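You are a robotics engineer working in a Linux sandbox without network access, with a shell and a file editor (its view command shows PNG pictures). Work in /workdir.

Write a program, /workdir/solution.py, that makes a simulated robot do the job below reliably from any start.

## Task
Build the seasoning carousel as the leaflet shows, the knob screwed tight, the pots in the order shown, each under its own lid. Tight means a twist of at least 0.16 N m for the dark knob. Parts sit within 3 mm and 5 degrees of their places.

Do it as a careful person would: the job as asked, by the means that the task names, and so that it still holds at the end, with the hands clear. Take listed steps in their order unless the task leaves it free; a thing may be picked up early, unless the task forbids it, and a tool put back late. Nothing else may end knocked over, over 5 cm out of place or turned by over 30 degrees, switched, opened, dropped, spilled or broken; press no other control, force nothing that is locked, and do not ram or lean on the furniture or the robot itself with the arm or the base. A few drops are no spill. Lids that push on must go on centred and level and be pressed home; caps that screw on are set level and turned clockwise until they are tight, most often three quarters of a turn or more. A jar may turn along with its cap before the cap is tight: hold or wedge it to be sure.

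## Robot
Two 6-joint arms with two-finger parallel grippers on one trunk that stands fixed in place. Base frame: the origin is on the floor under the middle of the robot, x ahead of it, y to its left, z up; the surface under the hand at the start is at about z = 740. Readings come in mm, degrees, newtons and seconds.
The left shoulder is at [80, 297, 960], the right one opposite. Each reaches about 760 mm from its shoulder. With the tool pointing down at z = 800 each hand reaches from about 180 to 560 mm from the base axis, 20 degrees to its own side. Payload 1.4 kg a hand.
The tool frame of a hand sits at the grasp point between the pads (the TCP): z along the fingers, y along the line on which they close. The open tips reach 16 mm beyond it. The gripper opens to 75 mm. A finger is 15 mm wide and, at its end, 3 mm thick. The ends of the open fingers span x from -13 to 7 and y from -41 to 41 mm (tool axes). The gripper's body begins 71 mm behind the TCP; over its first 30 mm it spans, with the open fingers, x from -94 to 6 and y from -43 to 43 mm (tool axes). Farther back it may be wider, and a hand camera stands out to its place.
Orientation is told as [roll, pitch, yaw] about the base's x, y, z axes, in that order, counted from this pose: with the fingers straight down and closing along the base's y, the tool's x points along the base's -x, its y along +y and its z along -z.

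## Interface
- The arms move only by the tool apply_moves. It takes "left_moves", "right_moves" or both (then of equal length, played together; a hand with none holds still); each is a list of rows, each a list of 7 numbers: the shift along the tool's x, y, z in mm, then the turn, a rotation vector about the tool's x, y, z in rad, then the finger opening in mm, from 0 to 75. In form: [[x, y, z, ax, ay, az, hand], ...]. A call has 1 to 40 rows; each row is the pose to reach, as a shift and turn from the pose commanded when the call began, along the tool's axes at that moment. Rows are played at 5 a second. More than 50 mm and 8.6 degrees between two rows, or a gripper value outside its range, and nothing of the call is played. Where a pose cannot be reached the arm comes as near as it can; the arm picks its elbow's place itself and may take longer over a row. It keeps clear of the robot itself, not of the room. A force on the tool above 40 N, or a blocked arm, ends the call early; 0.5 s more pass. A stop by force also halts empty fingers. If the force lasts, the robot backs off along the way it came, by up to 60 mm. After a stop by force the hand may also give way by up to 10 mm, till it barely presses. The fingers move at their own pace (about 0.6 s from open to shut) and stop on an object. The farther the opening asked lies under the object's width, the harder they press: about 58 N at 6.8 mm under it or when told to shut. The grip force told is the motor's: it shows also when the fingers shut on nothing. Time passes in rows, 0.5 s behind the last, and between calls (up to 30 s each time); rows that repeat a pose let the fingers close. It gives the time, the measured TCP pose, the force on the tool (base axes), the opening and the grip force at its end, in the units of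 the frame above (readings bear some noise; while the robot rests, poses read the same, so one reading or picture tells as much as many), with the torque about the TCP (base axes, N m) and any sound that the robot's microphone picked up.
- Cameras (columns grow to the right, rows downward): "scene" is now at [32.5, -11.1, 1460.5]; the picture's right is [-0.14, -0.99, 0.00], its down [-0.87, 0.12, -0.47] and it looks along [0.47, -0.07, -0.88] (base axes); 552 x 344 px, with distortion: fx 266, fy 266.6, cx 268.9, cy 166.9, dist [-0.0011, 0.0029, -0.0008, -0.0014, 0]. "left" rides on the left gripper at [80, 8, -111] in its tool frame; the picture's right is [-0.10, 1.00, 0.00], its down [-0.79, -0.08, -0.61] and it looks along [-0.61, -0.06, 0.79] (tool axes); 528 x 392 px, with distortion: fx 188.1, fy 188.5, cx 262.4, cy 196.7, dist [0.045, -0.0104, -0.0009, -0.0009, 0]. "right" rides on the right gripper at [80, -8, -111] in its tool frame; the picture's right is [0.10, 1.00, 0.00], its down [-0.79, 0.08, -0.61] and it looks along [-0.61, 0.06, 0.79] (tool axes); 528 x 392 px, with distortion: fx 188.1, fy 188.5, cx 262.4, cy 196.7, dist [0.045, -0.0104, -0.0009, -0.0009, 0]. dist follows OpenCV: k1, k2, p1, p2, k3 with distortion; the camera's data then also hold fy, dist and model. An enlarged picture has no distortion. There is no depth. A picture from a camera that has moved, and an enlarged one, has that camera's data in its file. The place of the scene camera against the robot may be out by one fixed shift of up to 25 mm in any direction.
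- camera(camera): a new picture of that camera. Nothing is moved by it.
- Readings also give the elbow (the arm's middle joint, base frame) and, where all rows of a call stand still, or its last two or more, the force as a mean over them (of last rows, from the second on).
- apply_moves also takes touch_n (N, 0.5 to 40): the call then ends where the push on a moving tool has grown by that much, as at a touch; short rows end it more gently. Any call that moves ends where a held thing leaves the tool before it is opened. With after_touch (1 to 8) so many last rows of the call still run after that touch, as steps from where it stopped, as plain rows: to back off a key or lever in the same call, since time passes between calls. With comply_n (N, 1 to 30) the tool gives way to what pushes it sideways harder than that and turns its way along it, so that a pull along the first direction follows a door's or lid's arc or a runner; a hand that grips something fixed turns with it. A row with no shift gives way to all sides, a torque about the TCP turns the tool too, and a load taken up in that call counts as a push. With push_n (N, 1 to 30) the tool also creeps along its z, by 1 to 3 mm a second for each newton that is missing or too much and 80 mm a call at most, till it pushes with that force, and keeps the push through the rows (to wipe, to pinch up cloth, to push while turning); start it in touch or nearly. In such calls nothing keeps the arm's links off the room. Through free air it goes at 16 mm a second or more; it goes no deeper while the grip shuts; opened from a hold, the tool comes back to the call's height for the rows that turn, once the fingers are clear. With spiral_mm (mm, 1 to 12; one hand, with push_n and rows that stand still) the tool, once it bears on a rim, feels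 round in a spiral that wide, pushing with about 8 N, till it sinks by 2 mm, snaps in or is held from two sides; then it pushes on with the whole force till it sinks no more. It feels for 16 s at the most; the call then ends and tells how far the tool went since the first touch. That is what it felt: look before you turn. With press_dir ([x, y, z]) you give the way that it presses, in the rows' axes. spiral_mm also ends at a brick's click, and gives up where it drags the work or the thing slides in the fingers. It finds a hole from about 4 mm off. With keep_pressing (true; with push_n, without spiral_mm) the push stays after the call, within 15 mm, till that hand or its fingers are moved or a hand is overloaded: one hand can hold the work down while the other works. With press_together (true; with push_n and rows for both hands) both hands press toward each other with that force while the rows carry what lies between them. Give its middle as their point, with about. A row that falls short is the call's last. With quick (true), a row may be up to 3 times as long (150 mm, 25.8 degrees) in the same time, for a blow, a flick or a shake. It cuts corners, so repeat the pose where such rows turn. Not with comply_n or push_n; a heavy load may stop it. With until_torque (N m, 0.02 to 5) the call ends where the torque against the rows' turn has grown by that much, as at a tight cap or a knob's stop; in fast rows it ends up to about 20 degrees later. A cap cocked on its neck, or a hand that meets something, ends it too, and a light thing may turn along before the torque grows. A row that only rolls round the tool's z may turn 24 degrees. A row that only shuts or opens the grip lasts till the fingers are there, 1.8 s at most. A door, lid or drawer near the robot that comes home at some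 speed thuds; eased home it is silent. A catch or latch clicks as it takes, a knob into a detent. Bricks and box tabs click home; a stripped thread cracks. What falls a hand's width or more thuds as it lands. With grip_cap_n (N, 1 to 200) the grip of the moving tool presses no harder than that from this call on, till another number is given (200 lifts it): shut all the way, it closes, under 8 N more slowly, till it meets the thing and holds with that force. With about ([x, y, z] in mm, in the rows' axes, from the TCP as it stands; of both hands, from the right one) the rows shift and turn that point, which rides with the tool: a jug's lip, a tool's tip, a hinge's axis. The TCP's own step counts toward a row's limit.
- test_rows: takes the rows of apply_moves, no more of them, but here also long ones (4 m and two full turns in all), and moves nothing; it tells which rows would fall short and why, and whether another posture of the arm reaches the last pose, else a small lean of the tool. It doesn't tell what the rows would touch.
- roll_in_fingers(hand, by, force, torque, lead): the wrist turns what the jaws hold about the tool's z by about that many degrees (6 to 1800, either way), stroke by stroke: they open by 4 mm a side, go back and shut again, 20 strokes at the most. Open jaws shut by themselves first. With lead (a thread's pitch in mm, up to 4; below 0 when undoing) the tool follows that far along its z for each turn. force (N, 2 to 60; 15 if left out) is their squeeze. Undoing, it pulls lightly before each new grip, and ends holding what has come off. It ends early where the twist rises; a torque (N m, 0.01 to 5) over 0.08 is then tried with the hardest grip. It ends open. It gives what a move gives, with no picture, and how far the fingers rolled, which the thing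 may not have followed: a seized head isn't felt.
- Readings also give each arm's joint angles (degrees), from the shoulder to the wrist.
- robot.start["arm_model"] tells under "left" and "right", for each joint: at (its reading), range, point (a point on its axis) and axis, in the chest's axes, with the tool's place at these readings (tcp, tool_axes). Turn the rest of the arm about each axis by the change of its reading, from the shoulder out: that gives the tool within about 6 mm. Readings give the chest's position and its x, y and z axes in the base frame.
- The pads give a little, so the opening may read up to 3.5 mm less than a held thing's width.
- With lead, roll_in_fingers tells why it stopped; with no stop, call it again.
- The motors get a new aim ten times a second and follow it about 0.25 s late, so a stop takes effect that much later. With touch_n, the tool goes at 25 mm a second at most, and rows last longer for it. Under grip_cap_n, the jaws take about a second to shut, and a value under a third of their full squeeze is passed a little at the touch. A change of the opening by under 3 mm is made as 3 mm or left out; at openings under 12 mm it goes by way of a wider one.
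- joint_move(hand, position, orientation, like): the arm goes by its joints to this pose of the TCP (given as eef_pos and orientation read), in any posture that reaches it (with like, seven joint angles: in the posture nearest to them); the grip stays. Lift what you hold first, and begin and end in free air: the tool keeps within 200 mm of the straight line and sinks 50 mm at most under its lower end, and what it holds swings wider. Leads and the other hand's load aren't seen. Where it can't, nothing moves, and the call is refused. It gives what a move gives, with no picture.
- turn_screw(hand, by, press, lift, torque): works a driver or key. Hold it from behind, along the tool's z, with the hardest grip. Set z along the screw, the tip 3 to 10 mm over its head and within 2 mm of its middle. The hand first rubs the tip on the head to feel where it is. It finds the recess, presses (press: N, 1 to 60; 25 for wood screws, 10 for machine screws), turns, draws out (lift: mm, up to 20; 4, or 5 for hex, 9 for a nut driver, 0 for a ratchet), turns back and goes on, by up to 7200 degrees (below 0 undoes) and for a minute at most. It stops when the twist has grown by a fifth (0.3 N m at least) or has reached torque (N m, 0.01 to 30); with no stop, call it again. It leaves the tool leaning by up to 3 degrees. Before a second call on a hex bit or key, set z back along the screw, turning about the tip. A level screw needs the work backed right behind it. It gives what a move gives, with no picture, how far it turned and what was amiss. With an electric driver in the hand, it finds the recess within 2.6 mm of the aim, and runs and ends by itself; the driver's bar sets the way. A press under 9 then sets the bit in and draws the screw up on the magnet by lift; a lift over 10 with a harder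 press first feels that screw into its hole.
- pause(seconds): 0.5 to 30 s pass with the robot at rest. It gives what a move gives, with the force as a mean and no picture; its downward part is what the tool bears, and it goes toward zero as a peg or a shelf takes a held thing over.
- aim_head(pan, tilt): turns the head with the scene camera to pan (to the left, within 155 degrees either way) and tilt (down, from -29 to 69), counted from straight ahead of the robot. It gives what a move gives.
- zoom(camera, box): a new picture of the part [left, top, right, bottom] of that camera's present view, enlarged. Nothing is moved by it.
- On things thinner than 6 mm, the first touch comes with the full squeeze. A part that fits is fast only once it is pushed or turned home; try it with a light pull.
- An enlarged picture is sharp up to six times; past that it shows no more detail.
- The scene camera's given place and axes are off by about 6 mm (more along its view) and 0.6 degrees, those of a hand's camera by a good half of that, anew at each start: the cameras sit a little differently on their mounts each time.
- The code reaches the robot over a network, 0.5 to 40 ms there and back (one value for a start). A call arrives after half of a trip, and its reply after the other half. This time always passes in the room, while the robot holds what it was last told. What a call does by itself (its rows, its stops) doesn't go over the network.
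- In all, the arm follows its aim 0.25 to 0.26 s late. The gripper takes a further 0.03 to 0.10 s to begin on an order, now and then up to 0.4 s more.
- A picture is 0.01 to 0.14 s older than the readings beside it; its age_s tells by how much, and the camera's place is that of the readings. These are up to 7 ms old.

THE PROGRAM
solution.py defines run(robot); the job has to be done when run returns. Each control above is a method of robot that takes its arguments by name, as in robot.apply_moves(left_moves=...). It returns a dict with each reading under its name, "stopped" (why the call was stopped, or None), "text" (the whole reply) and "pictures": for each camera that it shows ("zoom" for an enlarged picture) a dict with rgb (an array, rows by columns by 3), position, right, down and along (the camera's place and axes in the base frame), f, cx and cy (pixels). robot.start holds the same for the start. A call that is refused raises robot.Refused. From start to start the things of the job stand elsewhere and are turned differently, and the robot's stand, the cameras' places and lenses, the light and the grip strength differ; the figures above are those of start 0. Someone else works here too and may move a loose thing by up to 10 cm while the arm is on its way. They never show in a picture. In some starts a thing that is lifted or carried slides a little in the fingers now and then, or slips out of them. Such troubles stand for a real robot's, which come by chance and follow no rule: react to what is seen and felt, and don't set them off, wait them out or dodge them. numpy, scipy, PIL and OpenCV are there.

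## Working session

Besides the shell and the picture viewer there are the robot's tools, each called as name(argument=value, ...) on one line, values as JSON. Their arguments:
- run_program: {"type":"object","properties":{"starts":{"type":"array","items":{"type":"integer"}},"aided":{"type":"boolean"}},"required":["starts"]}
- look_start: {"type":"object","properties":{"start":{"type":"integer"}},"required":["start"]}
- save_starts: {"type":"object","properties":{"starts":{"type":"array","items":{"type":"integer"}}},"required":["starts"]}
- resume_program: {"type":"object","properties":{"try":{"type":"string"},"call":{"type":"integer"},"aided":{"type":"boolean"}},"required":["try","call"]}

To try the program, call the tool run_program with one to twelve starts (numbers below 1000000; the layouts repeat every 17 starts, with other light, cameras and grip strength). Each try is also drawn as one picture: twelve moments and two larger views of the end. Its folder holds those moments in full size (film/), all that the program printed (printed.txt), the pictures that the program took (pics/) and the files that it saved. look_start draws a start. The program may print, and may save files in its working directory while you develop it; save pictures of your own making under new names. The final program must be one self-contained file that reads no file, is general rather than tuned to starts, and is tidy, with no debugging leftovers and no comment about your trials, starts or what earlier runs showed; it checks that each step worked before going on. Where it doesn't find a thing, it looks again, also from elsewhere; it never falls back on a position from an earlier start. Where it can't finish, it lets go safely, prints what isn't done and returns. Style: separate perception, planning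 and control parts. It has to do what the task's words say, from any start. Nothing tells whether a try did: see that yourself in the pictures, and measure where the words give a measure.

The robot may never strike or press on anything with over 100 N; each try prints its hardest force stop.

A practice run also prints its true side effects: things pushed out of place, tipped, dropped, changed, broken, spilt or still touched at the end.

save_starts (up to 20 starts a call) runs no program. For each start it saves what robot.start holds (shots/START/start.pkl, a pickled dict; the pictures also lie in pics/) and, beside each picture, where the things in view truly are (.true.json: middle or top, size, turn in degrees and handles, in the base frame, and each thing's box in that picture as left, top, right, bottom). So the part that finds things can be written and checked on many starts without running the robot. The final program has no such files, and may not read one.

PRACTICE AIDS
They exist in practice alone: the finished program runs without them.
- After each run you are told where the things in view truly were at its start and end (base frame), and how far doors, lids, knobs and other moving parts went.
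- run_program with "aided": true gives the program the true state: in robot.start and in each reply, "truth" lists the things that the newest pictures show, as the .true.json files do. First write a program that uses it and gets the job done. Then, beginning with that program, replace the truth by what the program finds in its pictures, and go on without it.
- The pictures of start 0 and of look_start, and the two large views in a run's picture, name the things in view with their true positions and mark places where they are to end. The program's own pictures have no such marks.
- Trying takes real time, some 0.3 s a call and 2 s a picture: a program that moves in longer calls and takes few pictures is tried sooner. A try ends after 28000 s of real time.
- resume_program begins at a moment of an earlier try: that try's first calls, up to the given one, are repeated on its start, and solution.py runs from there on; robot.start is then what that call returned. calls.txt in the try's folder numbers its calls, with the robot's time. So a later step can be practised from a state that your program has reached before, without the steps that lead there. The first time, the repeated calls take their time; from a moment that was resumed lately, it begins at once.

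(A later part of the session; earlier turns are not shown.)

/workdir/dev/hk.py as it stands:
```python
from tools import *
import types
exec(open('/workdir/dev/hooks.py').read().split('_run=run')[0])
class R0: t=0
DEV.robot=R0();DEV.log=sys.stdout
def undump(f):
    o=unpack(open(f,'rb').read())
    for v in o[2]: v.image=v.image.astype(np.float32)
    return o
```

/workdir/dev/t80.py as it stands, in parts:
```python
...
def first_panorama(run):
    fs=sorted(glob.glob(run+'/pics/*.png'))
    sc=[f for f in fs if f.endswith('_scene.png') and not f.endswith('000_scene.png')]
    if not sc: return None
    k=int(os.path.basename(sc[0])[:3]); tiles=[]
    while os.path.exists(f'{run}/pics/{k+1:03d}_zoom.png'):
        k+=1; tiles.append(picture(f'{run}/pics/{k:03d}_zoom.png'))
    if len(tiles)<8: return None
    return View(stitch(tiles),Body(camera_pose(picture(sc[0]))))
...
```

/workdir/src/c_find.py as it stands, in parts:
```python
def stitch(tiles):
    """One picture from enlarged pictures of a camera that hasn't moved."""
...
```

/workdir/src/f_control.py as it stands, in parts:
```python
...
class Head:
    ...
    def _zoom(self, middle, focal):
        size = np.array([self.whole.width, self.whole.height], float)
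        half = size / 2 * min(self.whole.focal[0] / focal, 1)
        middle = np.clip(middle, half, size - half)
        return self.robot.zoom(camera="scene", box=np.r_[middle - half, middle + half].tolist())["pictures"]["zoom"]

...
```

run_program(starts=[187,188,189,190,191,192,193,194,195,196,197,198], aided=false)

```text
start 187: the program ran to its end; ended at 1074 s after 768 calls; force stops 0; side effects: none; picture: runs/053_start187/film.png
truly, at the start (base frame, mm): brass bush middle [649.0, 314.0, 766.0], turned 97.0 degrees; ball cage middle [687.0, 116.0, 752.0], turned -175.0 degrees; steel ball middle [270.0, 158.0, 750.0], turned -161.0 degrees; steel ball middle [683.0, 376.0, 750.0], turned -155.0 degrees; steel ball middle [584.0, 346.0, 750.0], turned 148.0 degrees; steel ball middle [468.0, 199.0, 750.0], turned 146.0 degrees; steel ball middle [268.0, 98.0, 750.0], turned 15.0 degrees; steel ball middle [355.0, 279.0, 750.0], turned -37.0 degrees; steel ball middle [706.0, 236.0, 750.0], turned -61.0 degrees; steel ball middle [369.0, 353.0, 750.0], turned 160.0 degrees; gold platter middle [690.0, -116.0, 756.0], turned -90.0 degrees; red pot middle [680.0, -305.0, 761.0], turned 14.0 degrees; red lid middle [328.0, 88.0, 754.0], turned -171.0 degrees; green pot middle [346.0, -323.0, 761.0], turned 180.0 degrees; green lid middle [296.0, -18.0, 754.0], turned -50.0 degrees; blue pot middle [414.0, -395.0, 761.0], turned 59.0 degrees
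truly, at the end (base frame, mm): gold platter middle [506.0, 50.0, 788.0], turned -89.0 degrees; red pot middle [554.0, 5.0, 799.0], turned 50.0 degrees; red lid middle [553.0, 4.0, 827.0], turned 160.0 degrees; green pot middle [552.0, 99.0, 799.0], turned 172.0 degrees; green lid middle [552.0, 99.0, 827.0], turned -8.0 degrees; blue pot middle [459.0, 96.0, 799.0], turned 121.0 degrees; blue lid middle [459.0, 97.0, 827.0], turned 12.0 degrees; yellow pot middle [461.0, 3.0, 799.0], turned -76.0 degrees; yellow lid middle [461.0, 4.0, 827.0], turned -126.0 degrees; dark knob middle [505.0, 50.0, 824.0], turned 121.0 degrees
The carousel is built.

start 188: the program ran to its end; ended at 1113 s after 735 calls; force stops 0; side effects: none; picture: runs/053_start188/film.png
truly, at the start (base frame, mm): brass bush middle [489.0, 136.0, 766.0], turned 113.0 degrees; ball cage middle [674.0, 194.0, 752.0], turned -92.0 degrees; steel ball middle [373.0, 156.0, 750.0], turned -81.0 degrees; steel ball middle [343.0, 293.0, 750.0], turned -86.0 degrees; steel ball middle [424.0, 152.0, 750.0], turned -87.0 degrees; steel ball middle [341.0, 96.0, 750.0], turned -18.0 degrees; steel ball middle [750.0, 347.0, 750.0], turned 50.0 degrees; steel ball middle [419.0, 112.0, 750.0], turned 52.0 degrees; steel ball middle [374.0, 35.0, 750.0], turned 83.0 degrees; steel ball middle [488.0, 469.0, 750.0], turned 171.0 degrees; gold platter middle [685.0, -150.0, 756.0], turned -90.0 degrees; red pot middle [311.0, -58.0, 761.0], turned -131.0 degrees; red lid middle [697.0, 29.0, 754.0], turned -44.0 degrees; green pot middle [421.0, -132.0, 761.0], turned -13.0 degrees; green lid middle [518.0, -315.0, 754.0], turned 170.0 degrees; blue pot middle [450.0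, -266.0, 761.0], turned -4.0 degrees
truly, at the end (base frame, mm): gold platter middle [505.0, 0.0, 788.0], turned -96.0 degrees; red pot middle [547.0, -52.0, 799.0], turned -150.0 degrees; red lid middle [546.0, -51.0, 827.0], turned -27.0 degrees; green pot middle [557.0, 42.0, 799.0], turned -16.0 degrees; green lid middle [557.0, 43.0, 827.0], turned -165.0 degrees; blue pot middle [463.0, 52.0, 799.0], turned 29.0 degrees; blue lid middle [463.0, 53.0, 827.0], turned -122.0 degrees; yellow pot middle [454.0, -41.0, 799.0], turned 25.0 degrees; yellow lid middle [454.0, -41.0, 827.0], turned 35.0 degrees; dark knob middle [505.0, 0.0, 824.0], turned -108.0 degrees
The carousel is built.

start 189: the program ran to its end; ended at 1171 s after 806 calls; force stops 0; side effects: none; picture: runs/053_start189/film.png
truly, at the start (base frame, mm): brass bush middle [392.0, 20.0, 766.0], turned 109.0 degrees; ball cage middle [687.0, 155.0, 752.0], turned 18.0 degrees; steel ball middle [352.0, 83.0, 750.0], turned -128.0 degrees; steel ball middle [358.0, 231.0, 750.0], turned -20.0 degrees; steel ball middle [457.0, 107.0, 750.0], turned 94.0 degrees; steel ball middle [548.0, 117.0, 750.0], turned 70.0 degrees; steel ball middle [401.0, 229.0, 750.0], turned 18.0 degrees; steel ball middle [449.0, 415.0, 750.0], turned 44.0 degrees; steel ball middle [481.0, 348.0, 750.0], turned 88.0 degrees; steel ball middle [614.0, 295.0, 750.0], turned -29.0 degrees; gold platter middle [740.0, -167.0, 756.0], turned -89.0 degrees; red pot middle [600.0, -344.0, 761.0], turned -26.0 degrees; red lid middle [425.0, -205.0, 754.0], turned 74.0 degrees; green pot middle [698.0, -484.0, 761.0], turned 169.0 degrees; green lid middle [546.0, -542.0, 754.0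], turned -152.0 degrees; blue pot middle [340.0, -307.0, 761.0], turned 3.0 degrees
truly, at the end (base frame, mm): brass bush middle [555.0, -50.0, 778.0], turned 104.0 degrees; gold platter middle [556.0, -50.0, 788.0], turned -97.0 degrees; red pot middle [597.0, -102.0, 799.0], turned 17.0 degrees; red lid middle [597.0, -102.0, 827.0], turned 82.0 degrees; green pot middle [608.0, -9.0, 799.0], turned -147.0 degrees; green lid middle [609.0, -9.0, 827.0], turned -130.0 degrees; blue pot middle [515.0, 2.0, 799.0], turned -2.0 degrees; blue lid middle [515.0, 1.0, 827.0], turned -24.0 degrees; yellow pot middle [504.0, -90.0, 799.0], turned 171.0 degrees; yellow lid middle [505.0, -89.0, 827.0], turned 85.0 degrees; dark knob middle [555.0, -50.0, 824.0], turned -148.0 degrees
The carousel is built.

start 190: the program ran to its end; ended at 1101 s after 771 calls; force stops 0; side effects: none; picture: runs/053_start190/film.png
truly, at the start (base frame, mm): brass bush middle [634.0, 84.0, 766.0], turned 19.0 degrees; ball cage middle [685.0, -40.0, 752.0], turned 3.0 degrees; steel ball middle [403.0, 343.0, 750.0], turned -145.0 degrees; steel ball middle [605.0, 200.0, 750.0], turned -113.0 degrees; steel ball middle [357.0, 223.0, 750.0], turned 147.0 degrees; steel ball middle [702.0, 95.0, 750.0], turned 48.0 degrees; steel ball middle [305.0, 297.0, 750.0], turned -1.0 degrees; steel ball middle [421.0, 52.0, 750.0], turned -52.0 degrees; steel ball middle [550.0, 124.0, 750.0], turned -58.0 degrees; steel ball middle [473.0, 50.0, 750.0], turned 60.0 degrees; gold platter middle [685.0, -250.0, 756.0], turned -90.0 degrees; red pot middle [606.0, -408.0, 761.0], turned 88.0 degrees; red lid middle [334.0, -81.0, 754.0], turned -50.0 degrees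; green pot middle [538.0, -452.0, 761.0], turned -79.0 degrees; green lid middle [363.0, -302.0, 754.0], turned 14.0 degrees; blue pot middle [742.0, -451.0, 761.0], turned 55.0 degrees
truly, at the end (base frame, mm): brass bush middle [505.0, -100.0, 778.0], turned -3.0 degrees; gold platter middle [505.0, -100.0, 788.0], turned -88.0 degrees; red pot middle [554.0, -144.0, 799.0], turned 94.0 degrees; red lid middle [554.0, -144.0, 827.0], turned -72.0 degrees; green pot middle [551.0, -51.0, 799.0], turned -32.0 degrees; green lid middle [551.0, -50.0, 827.0], turned 95.0 degrees; blue pot middle [458.0, -55.0, 799.0], turned 104.0 degrees; blue lid middle [458.0, -56.0, 827.0], turned 132.0 degrees; yellow pot middle [461.0, -148.0, 799.0], turned 157.0 degrees; yellow lid middle [461.0, -147.0, 827.0], turned 149.0 degrees; dark knob middle [505.0, -100.0, 824.0], turned -63.0 degrees
The carousel is built.

start 191: the program ran to its end; ended at 1077 s after 751 calls; force stops 0; side effects: none; picture: runs/053_start191/film.png
truly, at the start (base frame, mm): brass bush middle [447.0, 481.0, 766.0], turned -116.0 degrees; ball cage middle [641.0, 279.0, 752.0], turned -122.0 degrees; steel ball middle [261.0, 205.0, 750.0], turned 121.0 degrees; steel ball middle [574.0, 414.0, 750.0], turned -59.0 degrees; steel ball middle [393.0, 276.0, 750.0], turned 5.0 degrees; steel ball middle [333.0, 395.0, 750.0], turned -112.0 degrees; steel ball middle [393.0, 203.0, 750.0], turned 105.0 degrees; steel ball middle [543.0, 503.0, 750.0], turned -125.0 degrees; steel ball middle [345.0, 115.0, 750.0], turned -136.0 degrees; steel ball middle [500.0, 208.0, 750.0], turned -110.0 degrees; gold platter middle [690.0, -98.0, 756.0], turned -90.0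 degrees; red pot middle [510.0, -319.0, 761.0], turned -143.0 degrees; red lid middle [235.0, -178.0, 754.0], turned 23.0 degrees; green pot middle [650.0, -252.0, 761.0], turned -162.0 degrees; green lid middle [459.0, -118.0, 754.0], turned 39.0 degrees; blue pot middle [374.0, -435.0, 761.0], turned -107.0 degrees
truly, at the end (base frame, mm): gold platter middle [505.0, 50.0, 788.0], turned -87.0 degrees; red pot middle [555.0, 6.0, 799.0], turned -102.0 degrees; red lid middle [556.0, 6.0, 827.0], turned 134.0 degrees; green pot middle [550.0, 100.0, 799.0], turned -117.0 degrees; green lid middle [550.0, 100.0, 827.0], turned 69.0 degrees; blue pot middle [456.0, 94.0, 799.0], turned -50.0 degrees; blue lid middle [456.0, 93.0, 827.0], turned 61.0 degrees; yellow pot middle [462.0, 2.0, 799.0], turned -104.0 degrees; yellow lid middle [462.0, 2.0, 827.0], turned -130.0 degrees; dark knob middle [505.0, 50.0, 824.0], turned 62.0 degrees
The carousel is built.

start 192: the program ran to its end; ended at 1114 s after 770 calls; force stops 0; side effects: none; picture: runs/053_start192/film.png
truly, at the start (base frame, mm): brass bush middle [301.0, -21.0, 766.0], turned -10.0 degrees; ball cage middle [673.0, 118.0, 752.0], turned -81.0 degrees; steel ball middle [521.0, 466.0, 750.0], turned -1.0 degrees; steel ball middle [269.0, 285.0, 750.0], turned 5.0 degrees; steel ball middle [546.0, 190.0, 750.0], turned -111.0 degrees; steel ball middle [416.0, 115.0, 750.0], turned 130.0 degrees; steel ball middle [481.0, 424.0, 750.0], turned 26.0 degrees; steel ball middle [669.0, 319.0, 750.0], turned 156.0 degrees; steel ball middle [353.0, -22.0, 750.0], turned 107.0 degrees; steel ball middle [282.0, 97.0, 750.0], turned 78.0 degrees; gold platter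 middle [685.0, -150.0, 756.0], turned -90.0 degrees; red pot middle [578.0, -344.0, 761.0], turned -123.0 degrees; red lid middle [455.0, -212.0, 754.0], turned -168.0 degrees; green pot middle [490.0, 154.0, 761.0], turned -101.0 degrees; green lid middle [724.0, -305.0, 754.0], turned 10.0 degrees; blue pot middle [531.0, -172.0, 761.0], turned -122.0 degrees
truly, at the end (base frame, mm): gold platter middle [505.0, 0.0, 788.0], turned -88.0 degrees; red pot middle [553.0, -45.0, 799.0], turned -87.0 degrees; red lid middle [553.0, -45.0, 827.0], turned -150.0 degrees; green pot middle [551.0, 48.0, 799.0], turned -123.0 degrees; green lid middle [551.0, 49.0, 827.0], turned 50.0 degrees; blue pot middle [457.0, 45.0, 799.0], turned -101.0 degrees; blue lid middle [457.0, 45.0, 827.0], turned 151.0 degrees; yellow pot middle [460.0, -48.0, 799.0], turned -79.0 degrees; yellow lid middle [460.0, -48.0, 827.0], turned -65.0 degrees; dark knob middle [505.0, 0.0, 824.0], turned -52.0 degrees
The carousel is built.

start 193: the program ran to its end; ended at 1135 s after 783 calls; force stops 0; side effects: none; picture: runs/053_start193/film.png
truly, at the start (base frame, mm): brass bush middle [347.0, -181.0, 766.0], turned 19.0 degrees; ball cage middle [674.0, -15.0, 752.0], turned -96.0 degrees; steel ball middle [733.0, 113.0, 750.0], turned 116.0 degrees; steel ball middle [450.0, -79.0, 750.0], turned 95.0 degrees; steel ball middle [559.0, 111.0, 750.0], turned -56.0 degrees; steel ball middle [313.0, 34.0, 750.0], turned 12.0 degrees; steel ball middle [561.0, 36.0, 750.0], turned 28.0 degrees; steel ball middle [518.0, 215.0, 750.0], turned 62.0 degrees; steel ball middle [570.0, 159.0, 750.0], turned 9.0 degrees; steel ball middle [534.0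, -49.0, 750.0], turned -152.0 degrees; gold platter middle [687.0, -334.0, 756.0], turned -90.0 degrees; red pot middle [244.0, -589.0, 761.0], turned -101.0 degrees; red lid middle [485.0, -660.0, 754.0], turned 2.0 degrees; green pot middle [307.0, -105.0, 761.0], turned 6.0 degrees; green lid middle [352.0, -279.0, 754.0], turned 37.0 degrees; blue pot middle [273.0, -469.0, 761.0], turned -163.0 degrees
truly, at the end (base frame, mm): ball cage middle [506.0, -200.0, 768.0], turned -116.0 degrees; steel ball middle [561.0, -180.0, 762.0], turned 92.0 degrees; steel ball middle [486.0, -144.0, 762.0], turned 75.0 degrees; steel ball middle [531.0, -148.0, 762.0], turned -18.0 degrees; gold platter middle [506.0, -200.0, 788.0], turned -91.0 degrees; red pot middle [553.0, -247.0, 799.0], turned -65.0 degrees; red lid middle [553.0, -248.0, 827.0], turned 40.0 degrees; green pot middle [553.0, -154.0, 799.0], turned -34.0 degrees; green lid middle [554.0, -154.0, 827.0], turned 28.0 degrees; blue pot middle [460.0, -153.0, 799.0], turned -58.0 degrees; blue lid middle [461.0, -153.0, 827.0], turned -162.0 degrees; yellow pot middle [459.0, -245.0, 799.0], turned 111.0 degrees; yellow lid middle [460.0, -245.0, 827.0], turned -137.0 degrees; dark knob middle [505.0, -200.0, 824.0], turned 53.0 degrees
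The carousel is built.

start 194: the program ran to its end; ended at 1201 s after 817 calls; force stops 0; side effects: none; picture: runs/053_start194/film.png
truly, at the start (base frame, mm): brass bush middle [272.0, -105.0, 766.0], turned 92.0 degrees; ball cage middle [699.0, 86.0, 752.0], turned 174.0 degrees; steel ball middle [610.0, 205.0, 750.0], turned -132.0 degrees; steel ball middle [481.0, 216.0, 750.0], turned -163.0 degrees; steel ball middle [646.0, -255.0, 750.0], turned -178.0 degrees; steel ball middle [305.0, 173.0, 750.0], turned 164.0 degrees; steel ball middle [303.0, 32.0, 750.0], turned 149.0 degrees; steel ball middle [403.0, -65.0, 750.0], turned 153.0 degrees; steel ball middle [353.0, 235.0, 750.0], turned 60.0 degrees; steel ball middle [332.0, 81.0, 750.0], turned -8.0 degrees; gold platter middle [639.0, -432.0, 756.0], turned 172.0 degrees; red pot middle [550.0, -615.0, 761.0], turned 52.0 degrees; red lid middle [638.0, -58.0, 754.0], turned -36.0 degrees; green pot middle [319.0, -169.0, 761.0], turned 36.0 degrees; green lid middle [733.0, -142.0, 754.0], turned -71.0 degrees; blue pot middle [382.0, -338.0, 761.0], turned -54.0 degrees
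truly, at the end (base frame, mm): ball cage middle [506.0, -201.0, 768.0], turned 152.0 degrees; steel ball middle [561.0, -184.0, 762.0], turned 154.0 degrees; steel ball middle [478.0, -252.0, 762.0], turned -175.0 degrees; steel ball middle [450.0, -217.0, 762.0], turned 112.0 degrees; gold platter middle [506.0, -200.0, 788.0], turned 174.0 degrees; red pot middle [548.0, -252.0, 799.0], turned 73.0 degrees; red lid middle [548.0, -253.0, 827.0], turned -58.0 degrees; green pot middle [557.0, -159.0, 799.0], turned 8.0 degrees; green lid middle [557.0, -159.0, 827.0], turned -103.0 degrees; blue pot middle [465.0, -150.0, 799.0], turned -16.0 degrees; blue lid middle [465.0, -151.0, 827.0], turned 67.0 degrees; yellow pot middle [455.0, -241.0, 799.0], turned -121.0 degrees; yellow lid middle [455.0, -241.0, 827.0], turned 22.0 degrees; dark knob middle [505.0, -200.0, 824.0], turned 73.0 degrees
The carousel is built.

start 195: the program ran to its end; ended at 1103 s after 762 calls; force stops 0; side effects: none; picture: runs/053_start195/film.png
truly, at the start (base frame, mm): brass bush middle [714.0, 249.0, 766.0], turned 15.0 degrees; ball cage middle [694.0, 115.0, 752.0], turned -78.0 degrees; steel ball middle [266.0, 287.0, 750.0], turned 165.0 degrees; steel ball middle [558.0, 172.0, 750.0], turned 61.0 degrees; steel ball middle [354.0, 54.0, 750.0], turned -172.0 degrees; steel ball middle [359.0, -126.0, 750.0], turned 163.0 degrees; steel ball middle [538.0, 342.0, 750.0], turned -125.0 degrees; steel ball middle [612.0, 295.0, 750.0], turned 159.0 degrees; steel ball middle [442.0, 286.0, 756.0], turned 104.0 degrees; steel ball middle [542.0, 289.0, 750.0], turned 46.0 degrees; gold platter middle [685.0, -150.0, 756.0], turned -90.0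 degrees; red pot middle [529.0, -237.0, 761.0], turned -89.0 degrees; red lid middle [494.0, -312.0, 754.0], turned 96.0 degrees; green pot middle [463.0, -147.0, 761.0], turned 162.0 degrees; green lid middle [488.0, -440.0, 754.0], turned -160.0 degrees; blue pot middle [213.0, -127.0, 761.0], turned -65.0 degrees
truly, at the end (base frame, mm): gold platter middle [506.0, 0.0, 788.0], turned -89.0 degrees; red pot middle [553.0, -46.0, 799.0], turned -58.0 degrees; red lid middle [553.0, -46.0, 827.0], turned 125.0 degrees; green pot middle [552.0, 47.0, 799.0], turned -176.0 degrees; green lid middle [552.0, 47.0, 827.0], turned -98.0 degrees; blue pot middle [459.0, 46.0, 799.0], turned 1.0 degrees; blue lid middle [459.0, 46.0, 827.0], turned 15.0 degrees; yellow pot middle [460.0, -47.0, 799.0], turned -166.0 degrees; yellow lid middle [460.0, -47.0, 827.0], turned -20.0 degrees; dark knob middle [505.0, 0.0, 824.0], turned 104.0 degrees
The carousel is built.

start 196: the program ran to its end; ended at 1039 s after 723 calls; force stops 0; side effects: none; picture: runs/053_start196/film.png
truly, at the start (base frame, mm): brass bush middle [286.0, 371.0, 766.0], turned 30.0 degrees; ball cage middle [647.0, 159.0, 752.0], turned -87.0 degrees; steel ball middle [543.0, 387.0, 750.0], turned -3.0 degrees; steel ball middle [534.0, 163.0, 750.0], turned 148.0 degrees; steel ball middle [641.0, 328.0, 750.0], turned 87.0 degrees; steel ball middle [356.0, -59.0, 750.0], turned 164.0 degrees; steel ball middle [555.0, 316.0, 750.0], turned 117.0 degrees; steel ball middle [328.0, 303.0, 750.0], turned -172.0 degrees; steel ball middle [442.0, 141.0, 750.0], turned 156.0 degrees; steel ball middle [361.0, 74.0, 750.0], turned 34.0 degrees; gold platter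 middle [685.0, -150.0, 756.0], turned -90.0 degrees; red pot middle [547.0, -358.0, 761.0], turned 176.0 degrees; red lid middle [299.0, -202.0, 754.0], turned 81.0 degrees; green pot middle [690.0, 26.0, 761.0], turned -63.0 degrees; green lid middle [582.0, -506.0, 754.0], turned -92.0 degrees; blue pot middle [262.0, -304.0, 761.0], turned -70.0 degrees
truly, at the end (base frame, mm): brass bush middle [505.0, -1.0, 778.0], turned -70.0 degrees; gold platter middle [505.0, 0.0, 788.0], turned -92.0 degrees; red pot middle [550.0, -49.0, 799.0], turned -143.0 degrees; red lid middle [549.0, -49.0, 827.0], turned 39.0 degrees; green pot middle [554.0, 45.0, 799.0], turned -66.0 degrees; green lid middle [555.0, 46.0, 827.0], turned -31.0 degrees; blue pot middle [460.0, 49.0, 799.0], turned 52.0 degrees; blue lid middle [459.0, 48.0, 827.0], turned -38.0 degrees; yellow pot middle [458.0, -45.0, 799.0], turned 100.0 degrees; yellow lid middle [458.0, -44.0, 827.0], turned 123.0 degrees; dark knob middle [505.0, 0.0, 824.0], turned 76.0 degrees
The carousel is built.

start 197: the program ran to its end; ended at 1109 s after 778 calls; force stops 0; side effects: none; picture: runs/053_start197/film.png
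truly, at the start (base frame, mm): brass bush middle [287.0, -85.0, 766.0], turned 151.0 degrees; ball cage middle [695.0, -52.0, 752.0], turned 169.0 degrees; steel ball middle [248.0, 90.0, 750.0], turned 36.0 degrees; steel ball middle [297.0, 176.0, 750.0], turned 101.0 degrees; steel ball middle [670.0, 131.0, 750.0], turned -8.0 degrees; steel ball middle [599.0, 211.0, 750.0], turned 158.0 degrees; steel ball middle [569.0, 38.0, 750.0], turned 135.0 degrees; steel ball middle [345.0, -132.0, 750.0], turned 161.0 degrees; steel ball middle [375.0, 226.0, 750.0], turned -57.0 degrees; steel ball middle [639.0, -185.0, 750.0], turned -152.0 degrees; gold platter middle [685.0, -350.0, 756.0], turned -90.0 degrees; red pot middle [676.0, -501.0, 761.0], turned -180.0 degrees; red lid middle [215.0, -380.0, 754.0], turned -119.0 degrees; green pot middle [415.0, -370.0, 761.0], turned 160.0 degrees; green lid middle [328.0, -207.0, 754.0], turned 158.0 degrees; blue pot middle [547.0, -604.0, 761.0], turned -88.0 degrees
truly, at the end (base frame, mm): ball cage middle [505.0, -199.0, 768.0], turned 177.0 degrees; steel ball middle [448.0, -196.0, 762.0], turned -27.0 degrees; steel ball middle [564.0, -202.0, 762.0], turned -68.0 degrees; steel ball middle [548.0, -160.0, 762.0], turned 133.0 degrees; steel ball middle [508.0, -142.0, 762.0], turned 111.0 degrees; steel ball middle [462.0, -238.0, 762.0], turned -110.0 degrees; gold platter middle [506.0, -200.0, 788.0], turned -92.0 degrees; red pot middle [551.0, -249.0, 799.0], turned -121.0 degrees; red lid middle [552.0, -249.0, 827.0], turned -98.0 degrees; green pot middle [555.0, -155.0, 799.0], turned -172.0 degrees; green lid middle [556.0, -155.0, 827.0], turned 124.0 degrees; blue pot middle [461.0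, -151.0, 799.0], turned -42.0 degrees; blue lid middle [462.0, -150.0, 827.0], turned 166.0 degrees; yellow pot middle [458.0, -245.0, 799.0], turned -122.0 degrees; yellow lid middle [458.0, -245.0, 827.0], turned 94.0 degrees; dark knob middle [505.0, -200.0, 824.0], turned -176.0 degrees
The carousel is built.

start 198: the program ran to its end; ended at 1033 s after 696 calls; force stops 0; side effects: none; picture: runs/053_start198/film.png
truly, at the start (base frame, mm): brass bush middle [729.0, 13.0, 766.0], turned 60.0 degrees; ball cage middle [690.0, 149.0, 752.0], turned 100.0 degrees; steel ball middle [573.0, 115.0, 750.0], turned 82.0 degrees; steel ball middle [484.0, 148.0, 750.0], turned -96.0 degrees; steel ball middle [295.0, 254.0, 750.0], turned 92.0 degrees; steel ball middle [642.0, 290.0, 750.0], turned -72.0 degrees; steel ball middle [328.0, 57.0, 750.0], turned 105.0 degrees; steel ball middle [586.0, 441.0, 750.0], turned -150.0 degrees; steel ball middle [538.0, 445.0, 750.0], turned 62.0 degrees; steel ball middle [345.0, 178.0, 750.0], turned -78.0 degrees; gold platter middle [685.0, -150.0, 756.0], turned -90.0 degrees; red pot middle [512.0, -348.0, 761.0], turned -149.0 degrees; red lid middle [420.0, -391.0, 754.0], turned -7.0 degrees; green pot middle [295.0, -65.0, 761.0], turned -59.0 degrees; green lid middle [517.0, -135.0, 754.0], turned 149.0 degrees; blue pot middle [685.0, -334.0, 761.0], turned 59.0 degrees
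truly, at the end (base frame, mm): gold platter middle [505.0, 1.0, 788.0], turned -91.0 degrees; red pot middle [551.0, -46.0, 799.0], turned -108.0 degrees; red lid middle [551.0, -46.0, 827.0], turned 29.0 degrees; green pot middle [553.0, 47.0, 799.0], turned -45.0 degrees; green lid middle [553.0, 48.0, 827.0], turned 168.0 degrees; blue pot middle [460.0, 49.0, 799.0], turned 98.0 degrees; blue lid middle [460.0, 49.0, 827.0], turned -75.0 degrees; yellow pot middle [458.0, -44.0, 799.0], turned -83.0 degrees; yellow lid middle [458.0, -44.0, 827.0], turned 9.0 degrees; dark knob middle [505.0, 0.0, 824.0], turned 133.0 degrees
The carousel is built.
```

```bash
cd /workdir && ls runs/053_start194 && head -c 1200 runs/053_start194/calls.txt; echo; for d in runs/053_*; do echo $d $(grep -c -i "left the tool" $d/calls.txt) $(grep -c -i "thud\|sound" $d/calls.txt); done; cat dev/endpics.py
```

```text
calls.txt
film
film.png
pics
printed.txt
solution.py
1 0.8 s joint_move
2 5.0 s apply_moves
3 5.8 s joint_move
4 9.0 s apply_moves
5 10.2 s aim_head
6 10.3 s camera
7 10.3 s zoom
8 10.4 s zoom
9 10.4 s zoom
10 10.5 s zoom
11 10.5 s zoom
12 10.6 s zoom
13 10.6 s zoom
14 10.7 s zoom
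15 10.7 s zoom
16 10.8 s zoom
17 44.7 s apply_moves
18 46.0 s pause
19 46.0 s zoom
20 46.8 s camera
21 51.2 s apply_moves
22 52.5 s pause
23 52.5 s camera
24 56.5 s apply_moves
25 57.7 s pause
26 57.8 s camera
27 63.0 s apply_moves
28 67.2 s apply_moves
29 68.5 s pause
30 68.5 s zoom
31 69.3 s camera
32 73.7 s apply_moves
33 75.0 s pause
34 75.0 s camera
35 79.8 s apply_moves
36 81.1 s pause
37 81.1 s camera
38 82.7 s pause
39 82.8 s camera
40 88.5 s apply_moves
41 94.0 s apply_moves
42 94.1 s camera
43 94.1 s zoom
44 95.8 s apply_moves
45 95.9 s camera
46 96.0 s zoom
47 97.9 s apply_moves
48 99.3 s apply_moves
49 100.4 s apply_moves
50 104.0 s apply_moves
51 104.1 s camera
52 104.1 s zoom
53 106.4 s apply_moves
54 107.8 s apply_moves
55 109.2 s apply_moves
56 109.2 s camera
57 109.3 s zoom
58 111.2 s apply_moves
59 111.2 s camera
60 111.3 s zoom
61 113.3 s apply_moves
62 114.9 s apply_moves
63 116.2 s apply_moves
64 117.8 s apply_moves
65 119.2 s apply_mov
runs/053_start187 0 0
runs/053_start188 0 0
runs/053_start189 0 0
runs/053_start190 0 0
runs/053_start191 0 0
runs/053_start192 0 0
runs/053_start193 0 0
runs/053_start194 0 0
runs/053_start195 0 0
runs/053_start196 0 0
runs/053_start197 0 0
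runs/053_start198 0 0
from hk import *
ims=[]
for a in sys.argv[2:]:
    run='/workdir/runs/%s_start%s'%(sys.argv[1],a.split(':')[0])
    fs=sorted(glob.glob(run+'/d_*.bin'))
    if ':' in a: fs=[run+'/d_%04d.bin'%int(a.split(':')[1])]
    for f in fs[::-1]:
        job,arm,views,loose=undump(f)
        if arm is None: break
    v=views[0];x,y=v.pixels(job.world.base.position+(30,-40,30)).astype(int)
    im=cv2.resize((255*(v.image[max(y-190,0):y+170,x-250:x+250,::-1]/255)**.7).astype(np.uint8),(600,432),interpolation=cv2.INTER_CUBIC)
    cv2.putText(im,a,(5,20),0,.7,(0,255,255),2);ims.append(im)
mosaic(ims,3,'/workdir/pics/a.png')
```

View /workdir/runs/053_start194/film.png

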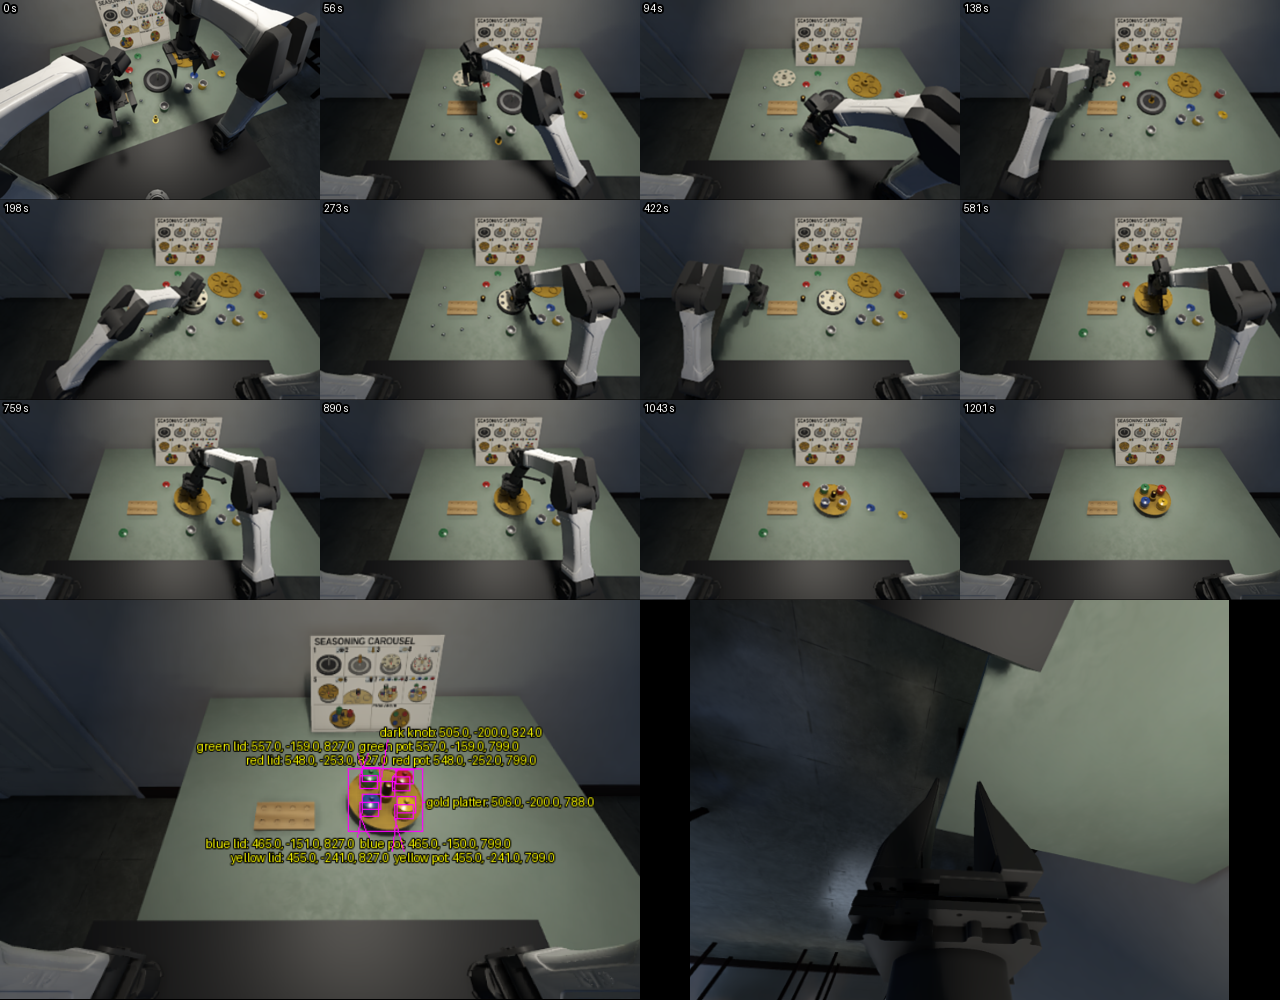

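```bash
cd /workdir && cat > dev/fin.py <<'E'
import sys,glob,re,cv2,numpy as np
ims=[]
for d in sorted(glob.glob('/workdir/runs/%s_*'%sys.argv[1])):
    L=[l.split() for l in open(d+'/calls.txt')]
    k=''.join({'zoom':'z','joint_move':'J','camera':'c','pause':'p'}.get(l[-1],'a') for l in L)
    sv=[L[m.start()][1] for m in re.finditer('z{8,}',k)]
    print(d[-8:],'surveys',len(sv),sv,'resets',[(l[0],l[1]) for l in L[5:] if l[-1]=='joint_move'])
    f=sorted(glob.glob(d+'/film/*'))
    im=cv2.imread(d+'/film.png')[600:1000,0:640] if 0 else cv2.imread([x for x in f][-1])
    ims.append((d[-3:],f))
print(ims[0][1])
E
python dev/fin.py 053; ls runs/053_start194/pics | tail -14
```

```text
start187 surveys 9 ['10.2', '129.8', '167.4', '393.5', '431.8', '474.1', '814.6', '918.7', '1073.5'] resets []
start188 surveys 8 ['9.7', '119.4', '168.7', '434.7', '480.5', '515.8', '952.1', '1112.6'] resets []
start189 surveys 8 ['9.1', '121.8', '191.8', '438.5', '497.8', '540.1', '1019.5', '1170.9'] resets []
start190 surveys 10 ['8.9', '125.6', '172.6', '249.6', '470.4', '524.6', '559.8', '956.7', '968.5', '1101.2'] resets []
start191 surveys 8 ['10.2', '126.5', '179.9', '402.5', '441.9', '480.9', '920.8', '1077.0'] resets []
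start192 surveys 9 ['9.1', '97.0', '139.7', '183.7', '415.4', '463.7', '504.7', '962.9', '1113.7'] resets []
start193 surveys 9 ['9.2', '104.0', '151.8', '217.1', '499.9', '548.1', '584.7', '1007.4', '1135.0'] resets [('49', '96.4')]
start194 surveys 9 ['10.3', '127.6', '145.6', '246.2', '500.6', '592.1', '635.3', '1042.5', '1200.7'] resets [('551', '900.4')]
start195 surveys 8 ['10.3', '124.7', '166.7', '406.3', '452.7', '492.6', '970.5', '1103.2'] resets []
start196 surveys 8 ['10.1', '126.1', '167.1', '398.8', '454.5', '494.0', '923.3', '1038.6'] resets []
start197 surveys 8 ['10.2', '128.3', '172.2', '424.4', '471.5', '515.8', '933.7', '1109.0'] resets [('466', '773.3')]
start198 surveys 8 ['9.6', '127.3', '170.4', '393.3', '438.9', '472.5', '908.9', '1033.2'] resets []
['/workdir/runs/053_start187/film/00_0s.png', '/workdir/runs/053_start187/film/01_62s.png', '/workdir/runs/053_start187/film/02_84s.png', '/workdir/runs/053_start187/film/03_121s.png', '/workdir/runs/053_start187/film/04_178s.png', '/workdir/runs/053_start187/film/05_262s.png', '/workdir/runs/053_start187/film/06_330s.png', '/workdir/runs/053_start187/film/07_462s.png', '/workdir/runs/053_start187/film/08_640s.png', '/workdir/runs/053_start187/film/09_834s.png', '/workdir/runs/053_start187/film/10_926s.png', '/workdir/runs/053_start187/film/11_1074s.png']
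867_zoom.json
867_zoom.png
868_zoom.json
868_zoom.png
869_zoom.json
869_zoom.png
870_zoom.json
870_zoom.png
871_zoom.json
871_zoom.png
872_zoom.json
872_zoom.png
873_zoom.json
873_zoom.png
```

```bash
cd /workdir && cat > dev/fin2.py <<'E'
import sys,glob,json,cv2,numpy as np
sys.path.insert(0,'/workdir');import solution as S
from PIL import Image
def load(p):
    j=json.load(open(p[:-4]+'.json'));j['rgb']=np.array(Image.open(p).convert('RGB'));return j
ims=[]
for d in sorted(glob.glob('/workdir/runs/%s_*'%sys.argv[1])):
    fs=sorted(glob.glob(d+'/pics/*_zoom.png'),key=lambda p:int(p.split('/')[-1].split('_')[0]))[-10:]
    T=[load(p) for p in fs];pan=S.stitch(T);im=pan['rgb'].astype(np.uint8)
    hsv=cv2.cvtColor(im,cv2.COLOR_RGB2HSV);m=((hsv[...,0]>12)&(hsv[...,0]<32)&(hsv[...,1]>150)&(hsv[...,2]>50)).astype(np.float32)
    b=cv2.blur(m,(200,200));y,x=np.unravel_index(b.argmax(),b.shape)
    c=im[max(y-170,0):max(y-170,0)+300,max(x-170,0):max(x-170,0)+340,::-1];c=(255*(c/255.)**.7).astype(np.uint8).copy()
    cv2.putText(c,d[-3:],(5,20),0,.7,(0,255,255),2);ims.append(c)
while len(ims)%4: ims.append(ims[0]*0)
cv2.imwrite('/workdir/pics/a.png',np.vstack([np.hstack(ims[k:k+4]) for k in range(0,len(ims),4)]))
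E
OMP_NUM_THREADS=1 python dev/fin2.py 053; for s in 193:44:56 194:545:558 197:460:472; do IFS=: read a b c <<<$s; echo == $a; sed -n "${b},${c}p" runs/053_start$a/calls.txt | tr '\n' ';'; echo; done
```

```text
== 193
44 89.0 s zoom;45 90.9 s apply_moves;46 92.2 s apply_moves;47 93.3 s apply_moves;48 95.6 s apply_moves;49 96.4 s joint_move;50 97.1 s apply_moves;51 98.2 s apply_moves;52 99.7 s apply_moves;53 103.9 s apply_moves;54 104.0 s zoom;55 104.0 s zoom;56 104.0 s zoom;
== 194
545 889.9 s camera;546 891.2 s apply_moves;547 892.4 s apply_moves;548 893.9 s apply_moves;549 898.9 s apply_moves;550 899.7 s apply_moves;551 900.4 s joint_move;552 901.6 s apply_moves;553 908.7 s apply_moves;554 910.3 s apply_moves;555 912.2 s apply_moves;556 913.0 s apply_moves;557 914.1 s apply_moves;558 915.9 s apply_moves;
== 197
460 757.4 s apply_moves;461 764.6 s apply_moves;462 764.6 s camera;463 766.2 s apply_moves;464 767.7 s apply_moves;465 772.6 s apply_moves;466 773.3 s joint_move;467 774.0 s apply_moves;468 775.2 s apply_moves;469 781.9 s apply_moves;470 783.4 s apply_moves;471 785.4 s apply_moves;472 786.1 s apply_moves;
```

View /workdir/pics/a.png

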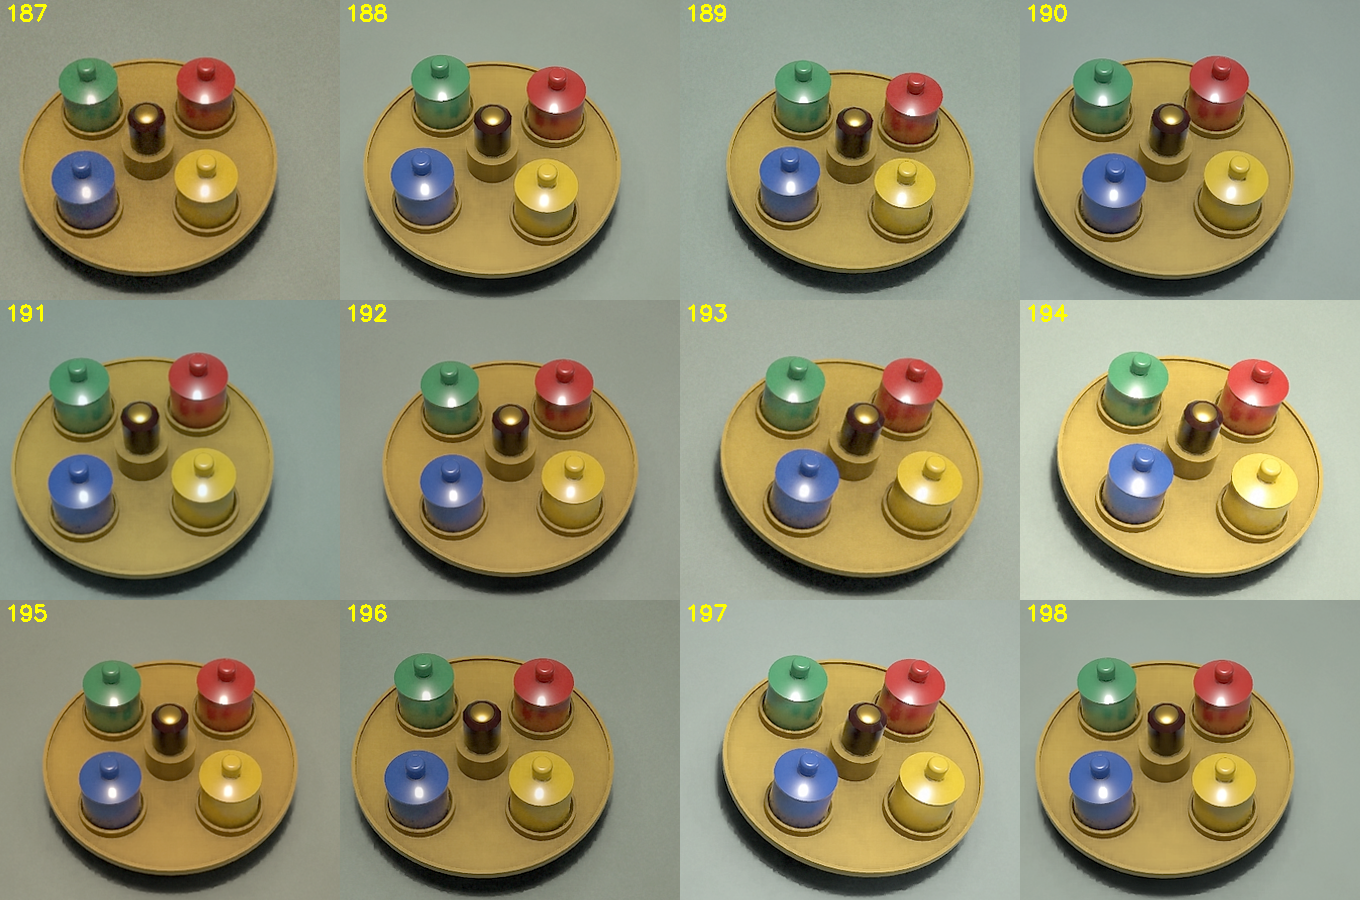

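```bash
cd /workdir && cat > dev/fin3.py <<'E'
import sys,glob,json,cv2,numpy as np
sys.path.insert(0,'/workdir');import solution as S
from PIL import Image
def load(p):
    j=json.load(open(p[:-4]+'.json'));j['rgb']=np.array(Image.open(p).convert('RGB'));return j
ims=[]
for a in sys.argv[2:]:
    st,ks=a.split(':');d='/workdir/runs/%s_start%s'%(sys.argv[1],st)
    fs=sorted(glob.glob(d+'/pics/*.png'),key=lambda p:int(p.split('/')[-1].split('_')[0]))
    ns=[int(p.split('/')[-1].split('_')[0]) for p in fs]
    runs=[];cur=[]
    for p,n in zip(fs,ns):
        if p.endswith('zoom.png') and (not cur or n==cur[-1][1]+1): cur.append((p,n))
        else:
            if len(cur)>=8: runs.append(cur)
            cur=[(p,n)] if p.endswith('zoom.png') else []
    if len(cur)>=8: runs.append(cur)
    for k in map(int,ks.split(',')):
        im=S.stitch([load(p) for p,_ in runs[k][-10:]])['rgb'].astype(np.uint8)[...,::-1]
        h,w=im.shape[:2];im=im[int(h*.2):,int(w*.12):int(w*.92)]
        im=cv2.resize((255*(im/255.)**.7).astype(np.uint8),(800,420),interpolation=cv2.INTER_AREA);cv2.putText(im,'%s survey %d'%(st,k),(5,20),0,.7,(0,255,255),2);ims.append(im)
while len(ims)%2: ims.append(ims[0]*0)
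cv2.imwrite('/workdir/pics/a.png',np.vstack([np.hstack(ims[k:k+2]) for k in range(0,len(ims),2)]))
E
OMP_NUM_THREADS=1 python dev/fin3.py 053 193:0,1 192:0,1 190:2,3
```

```text
(no output)
```

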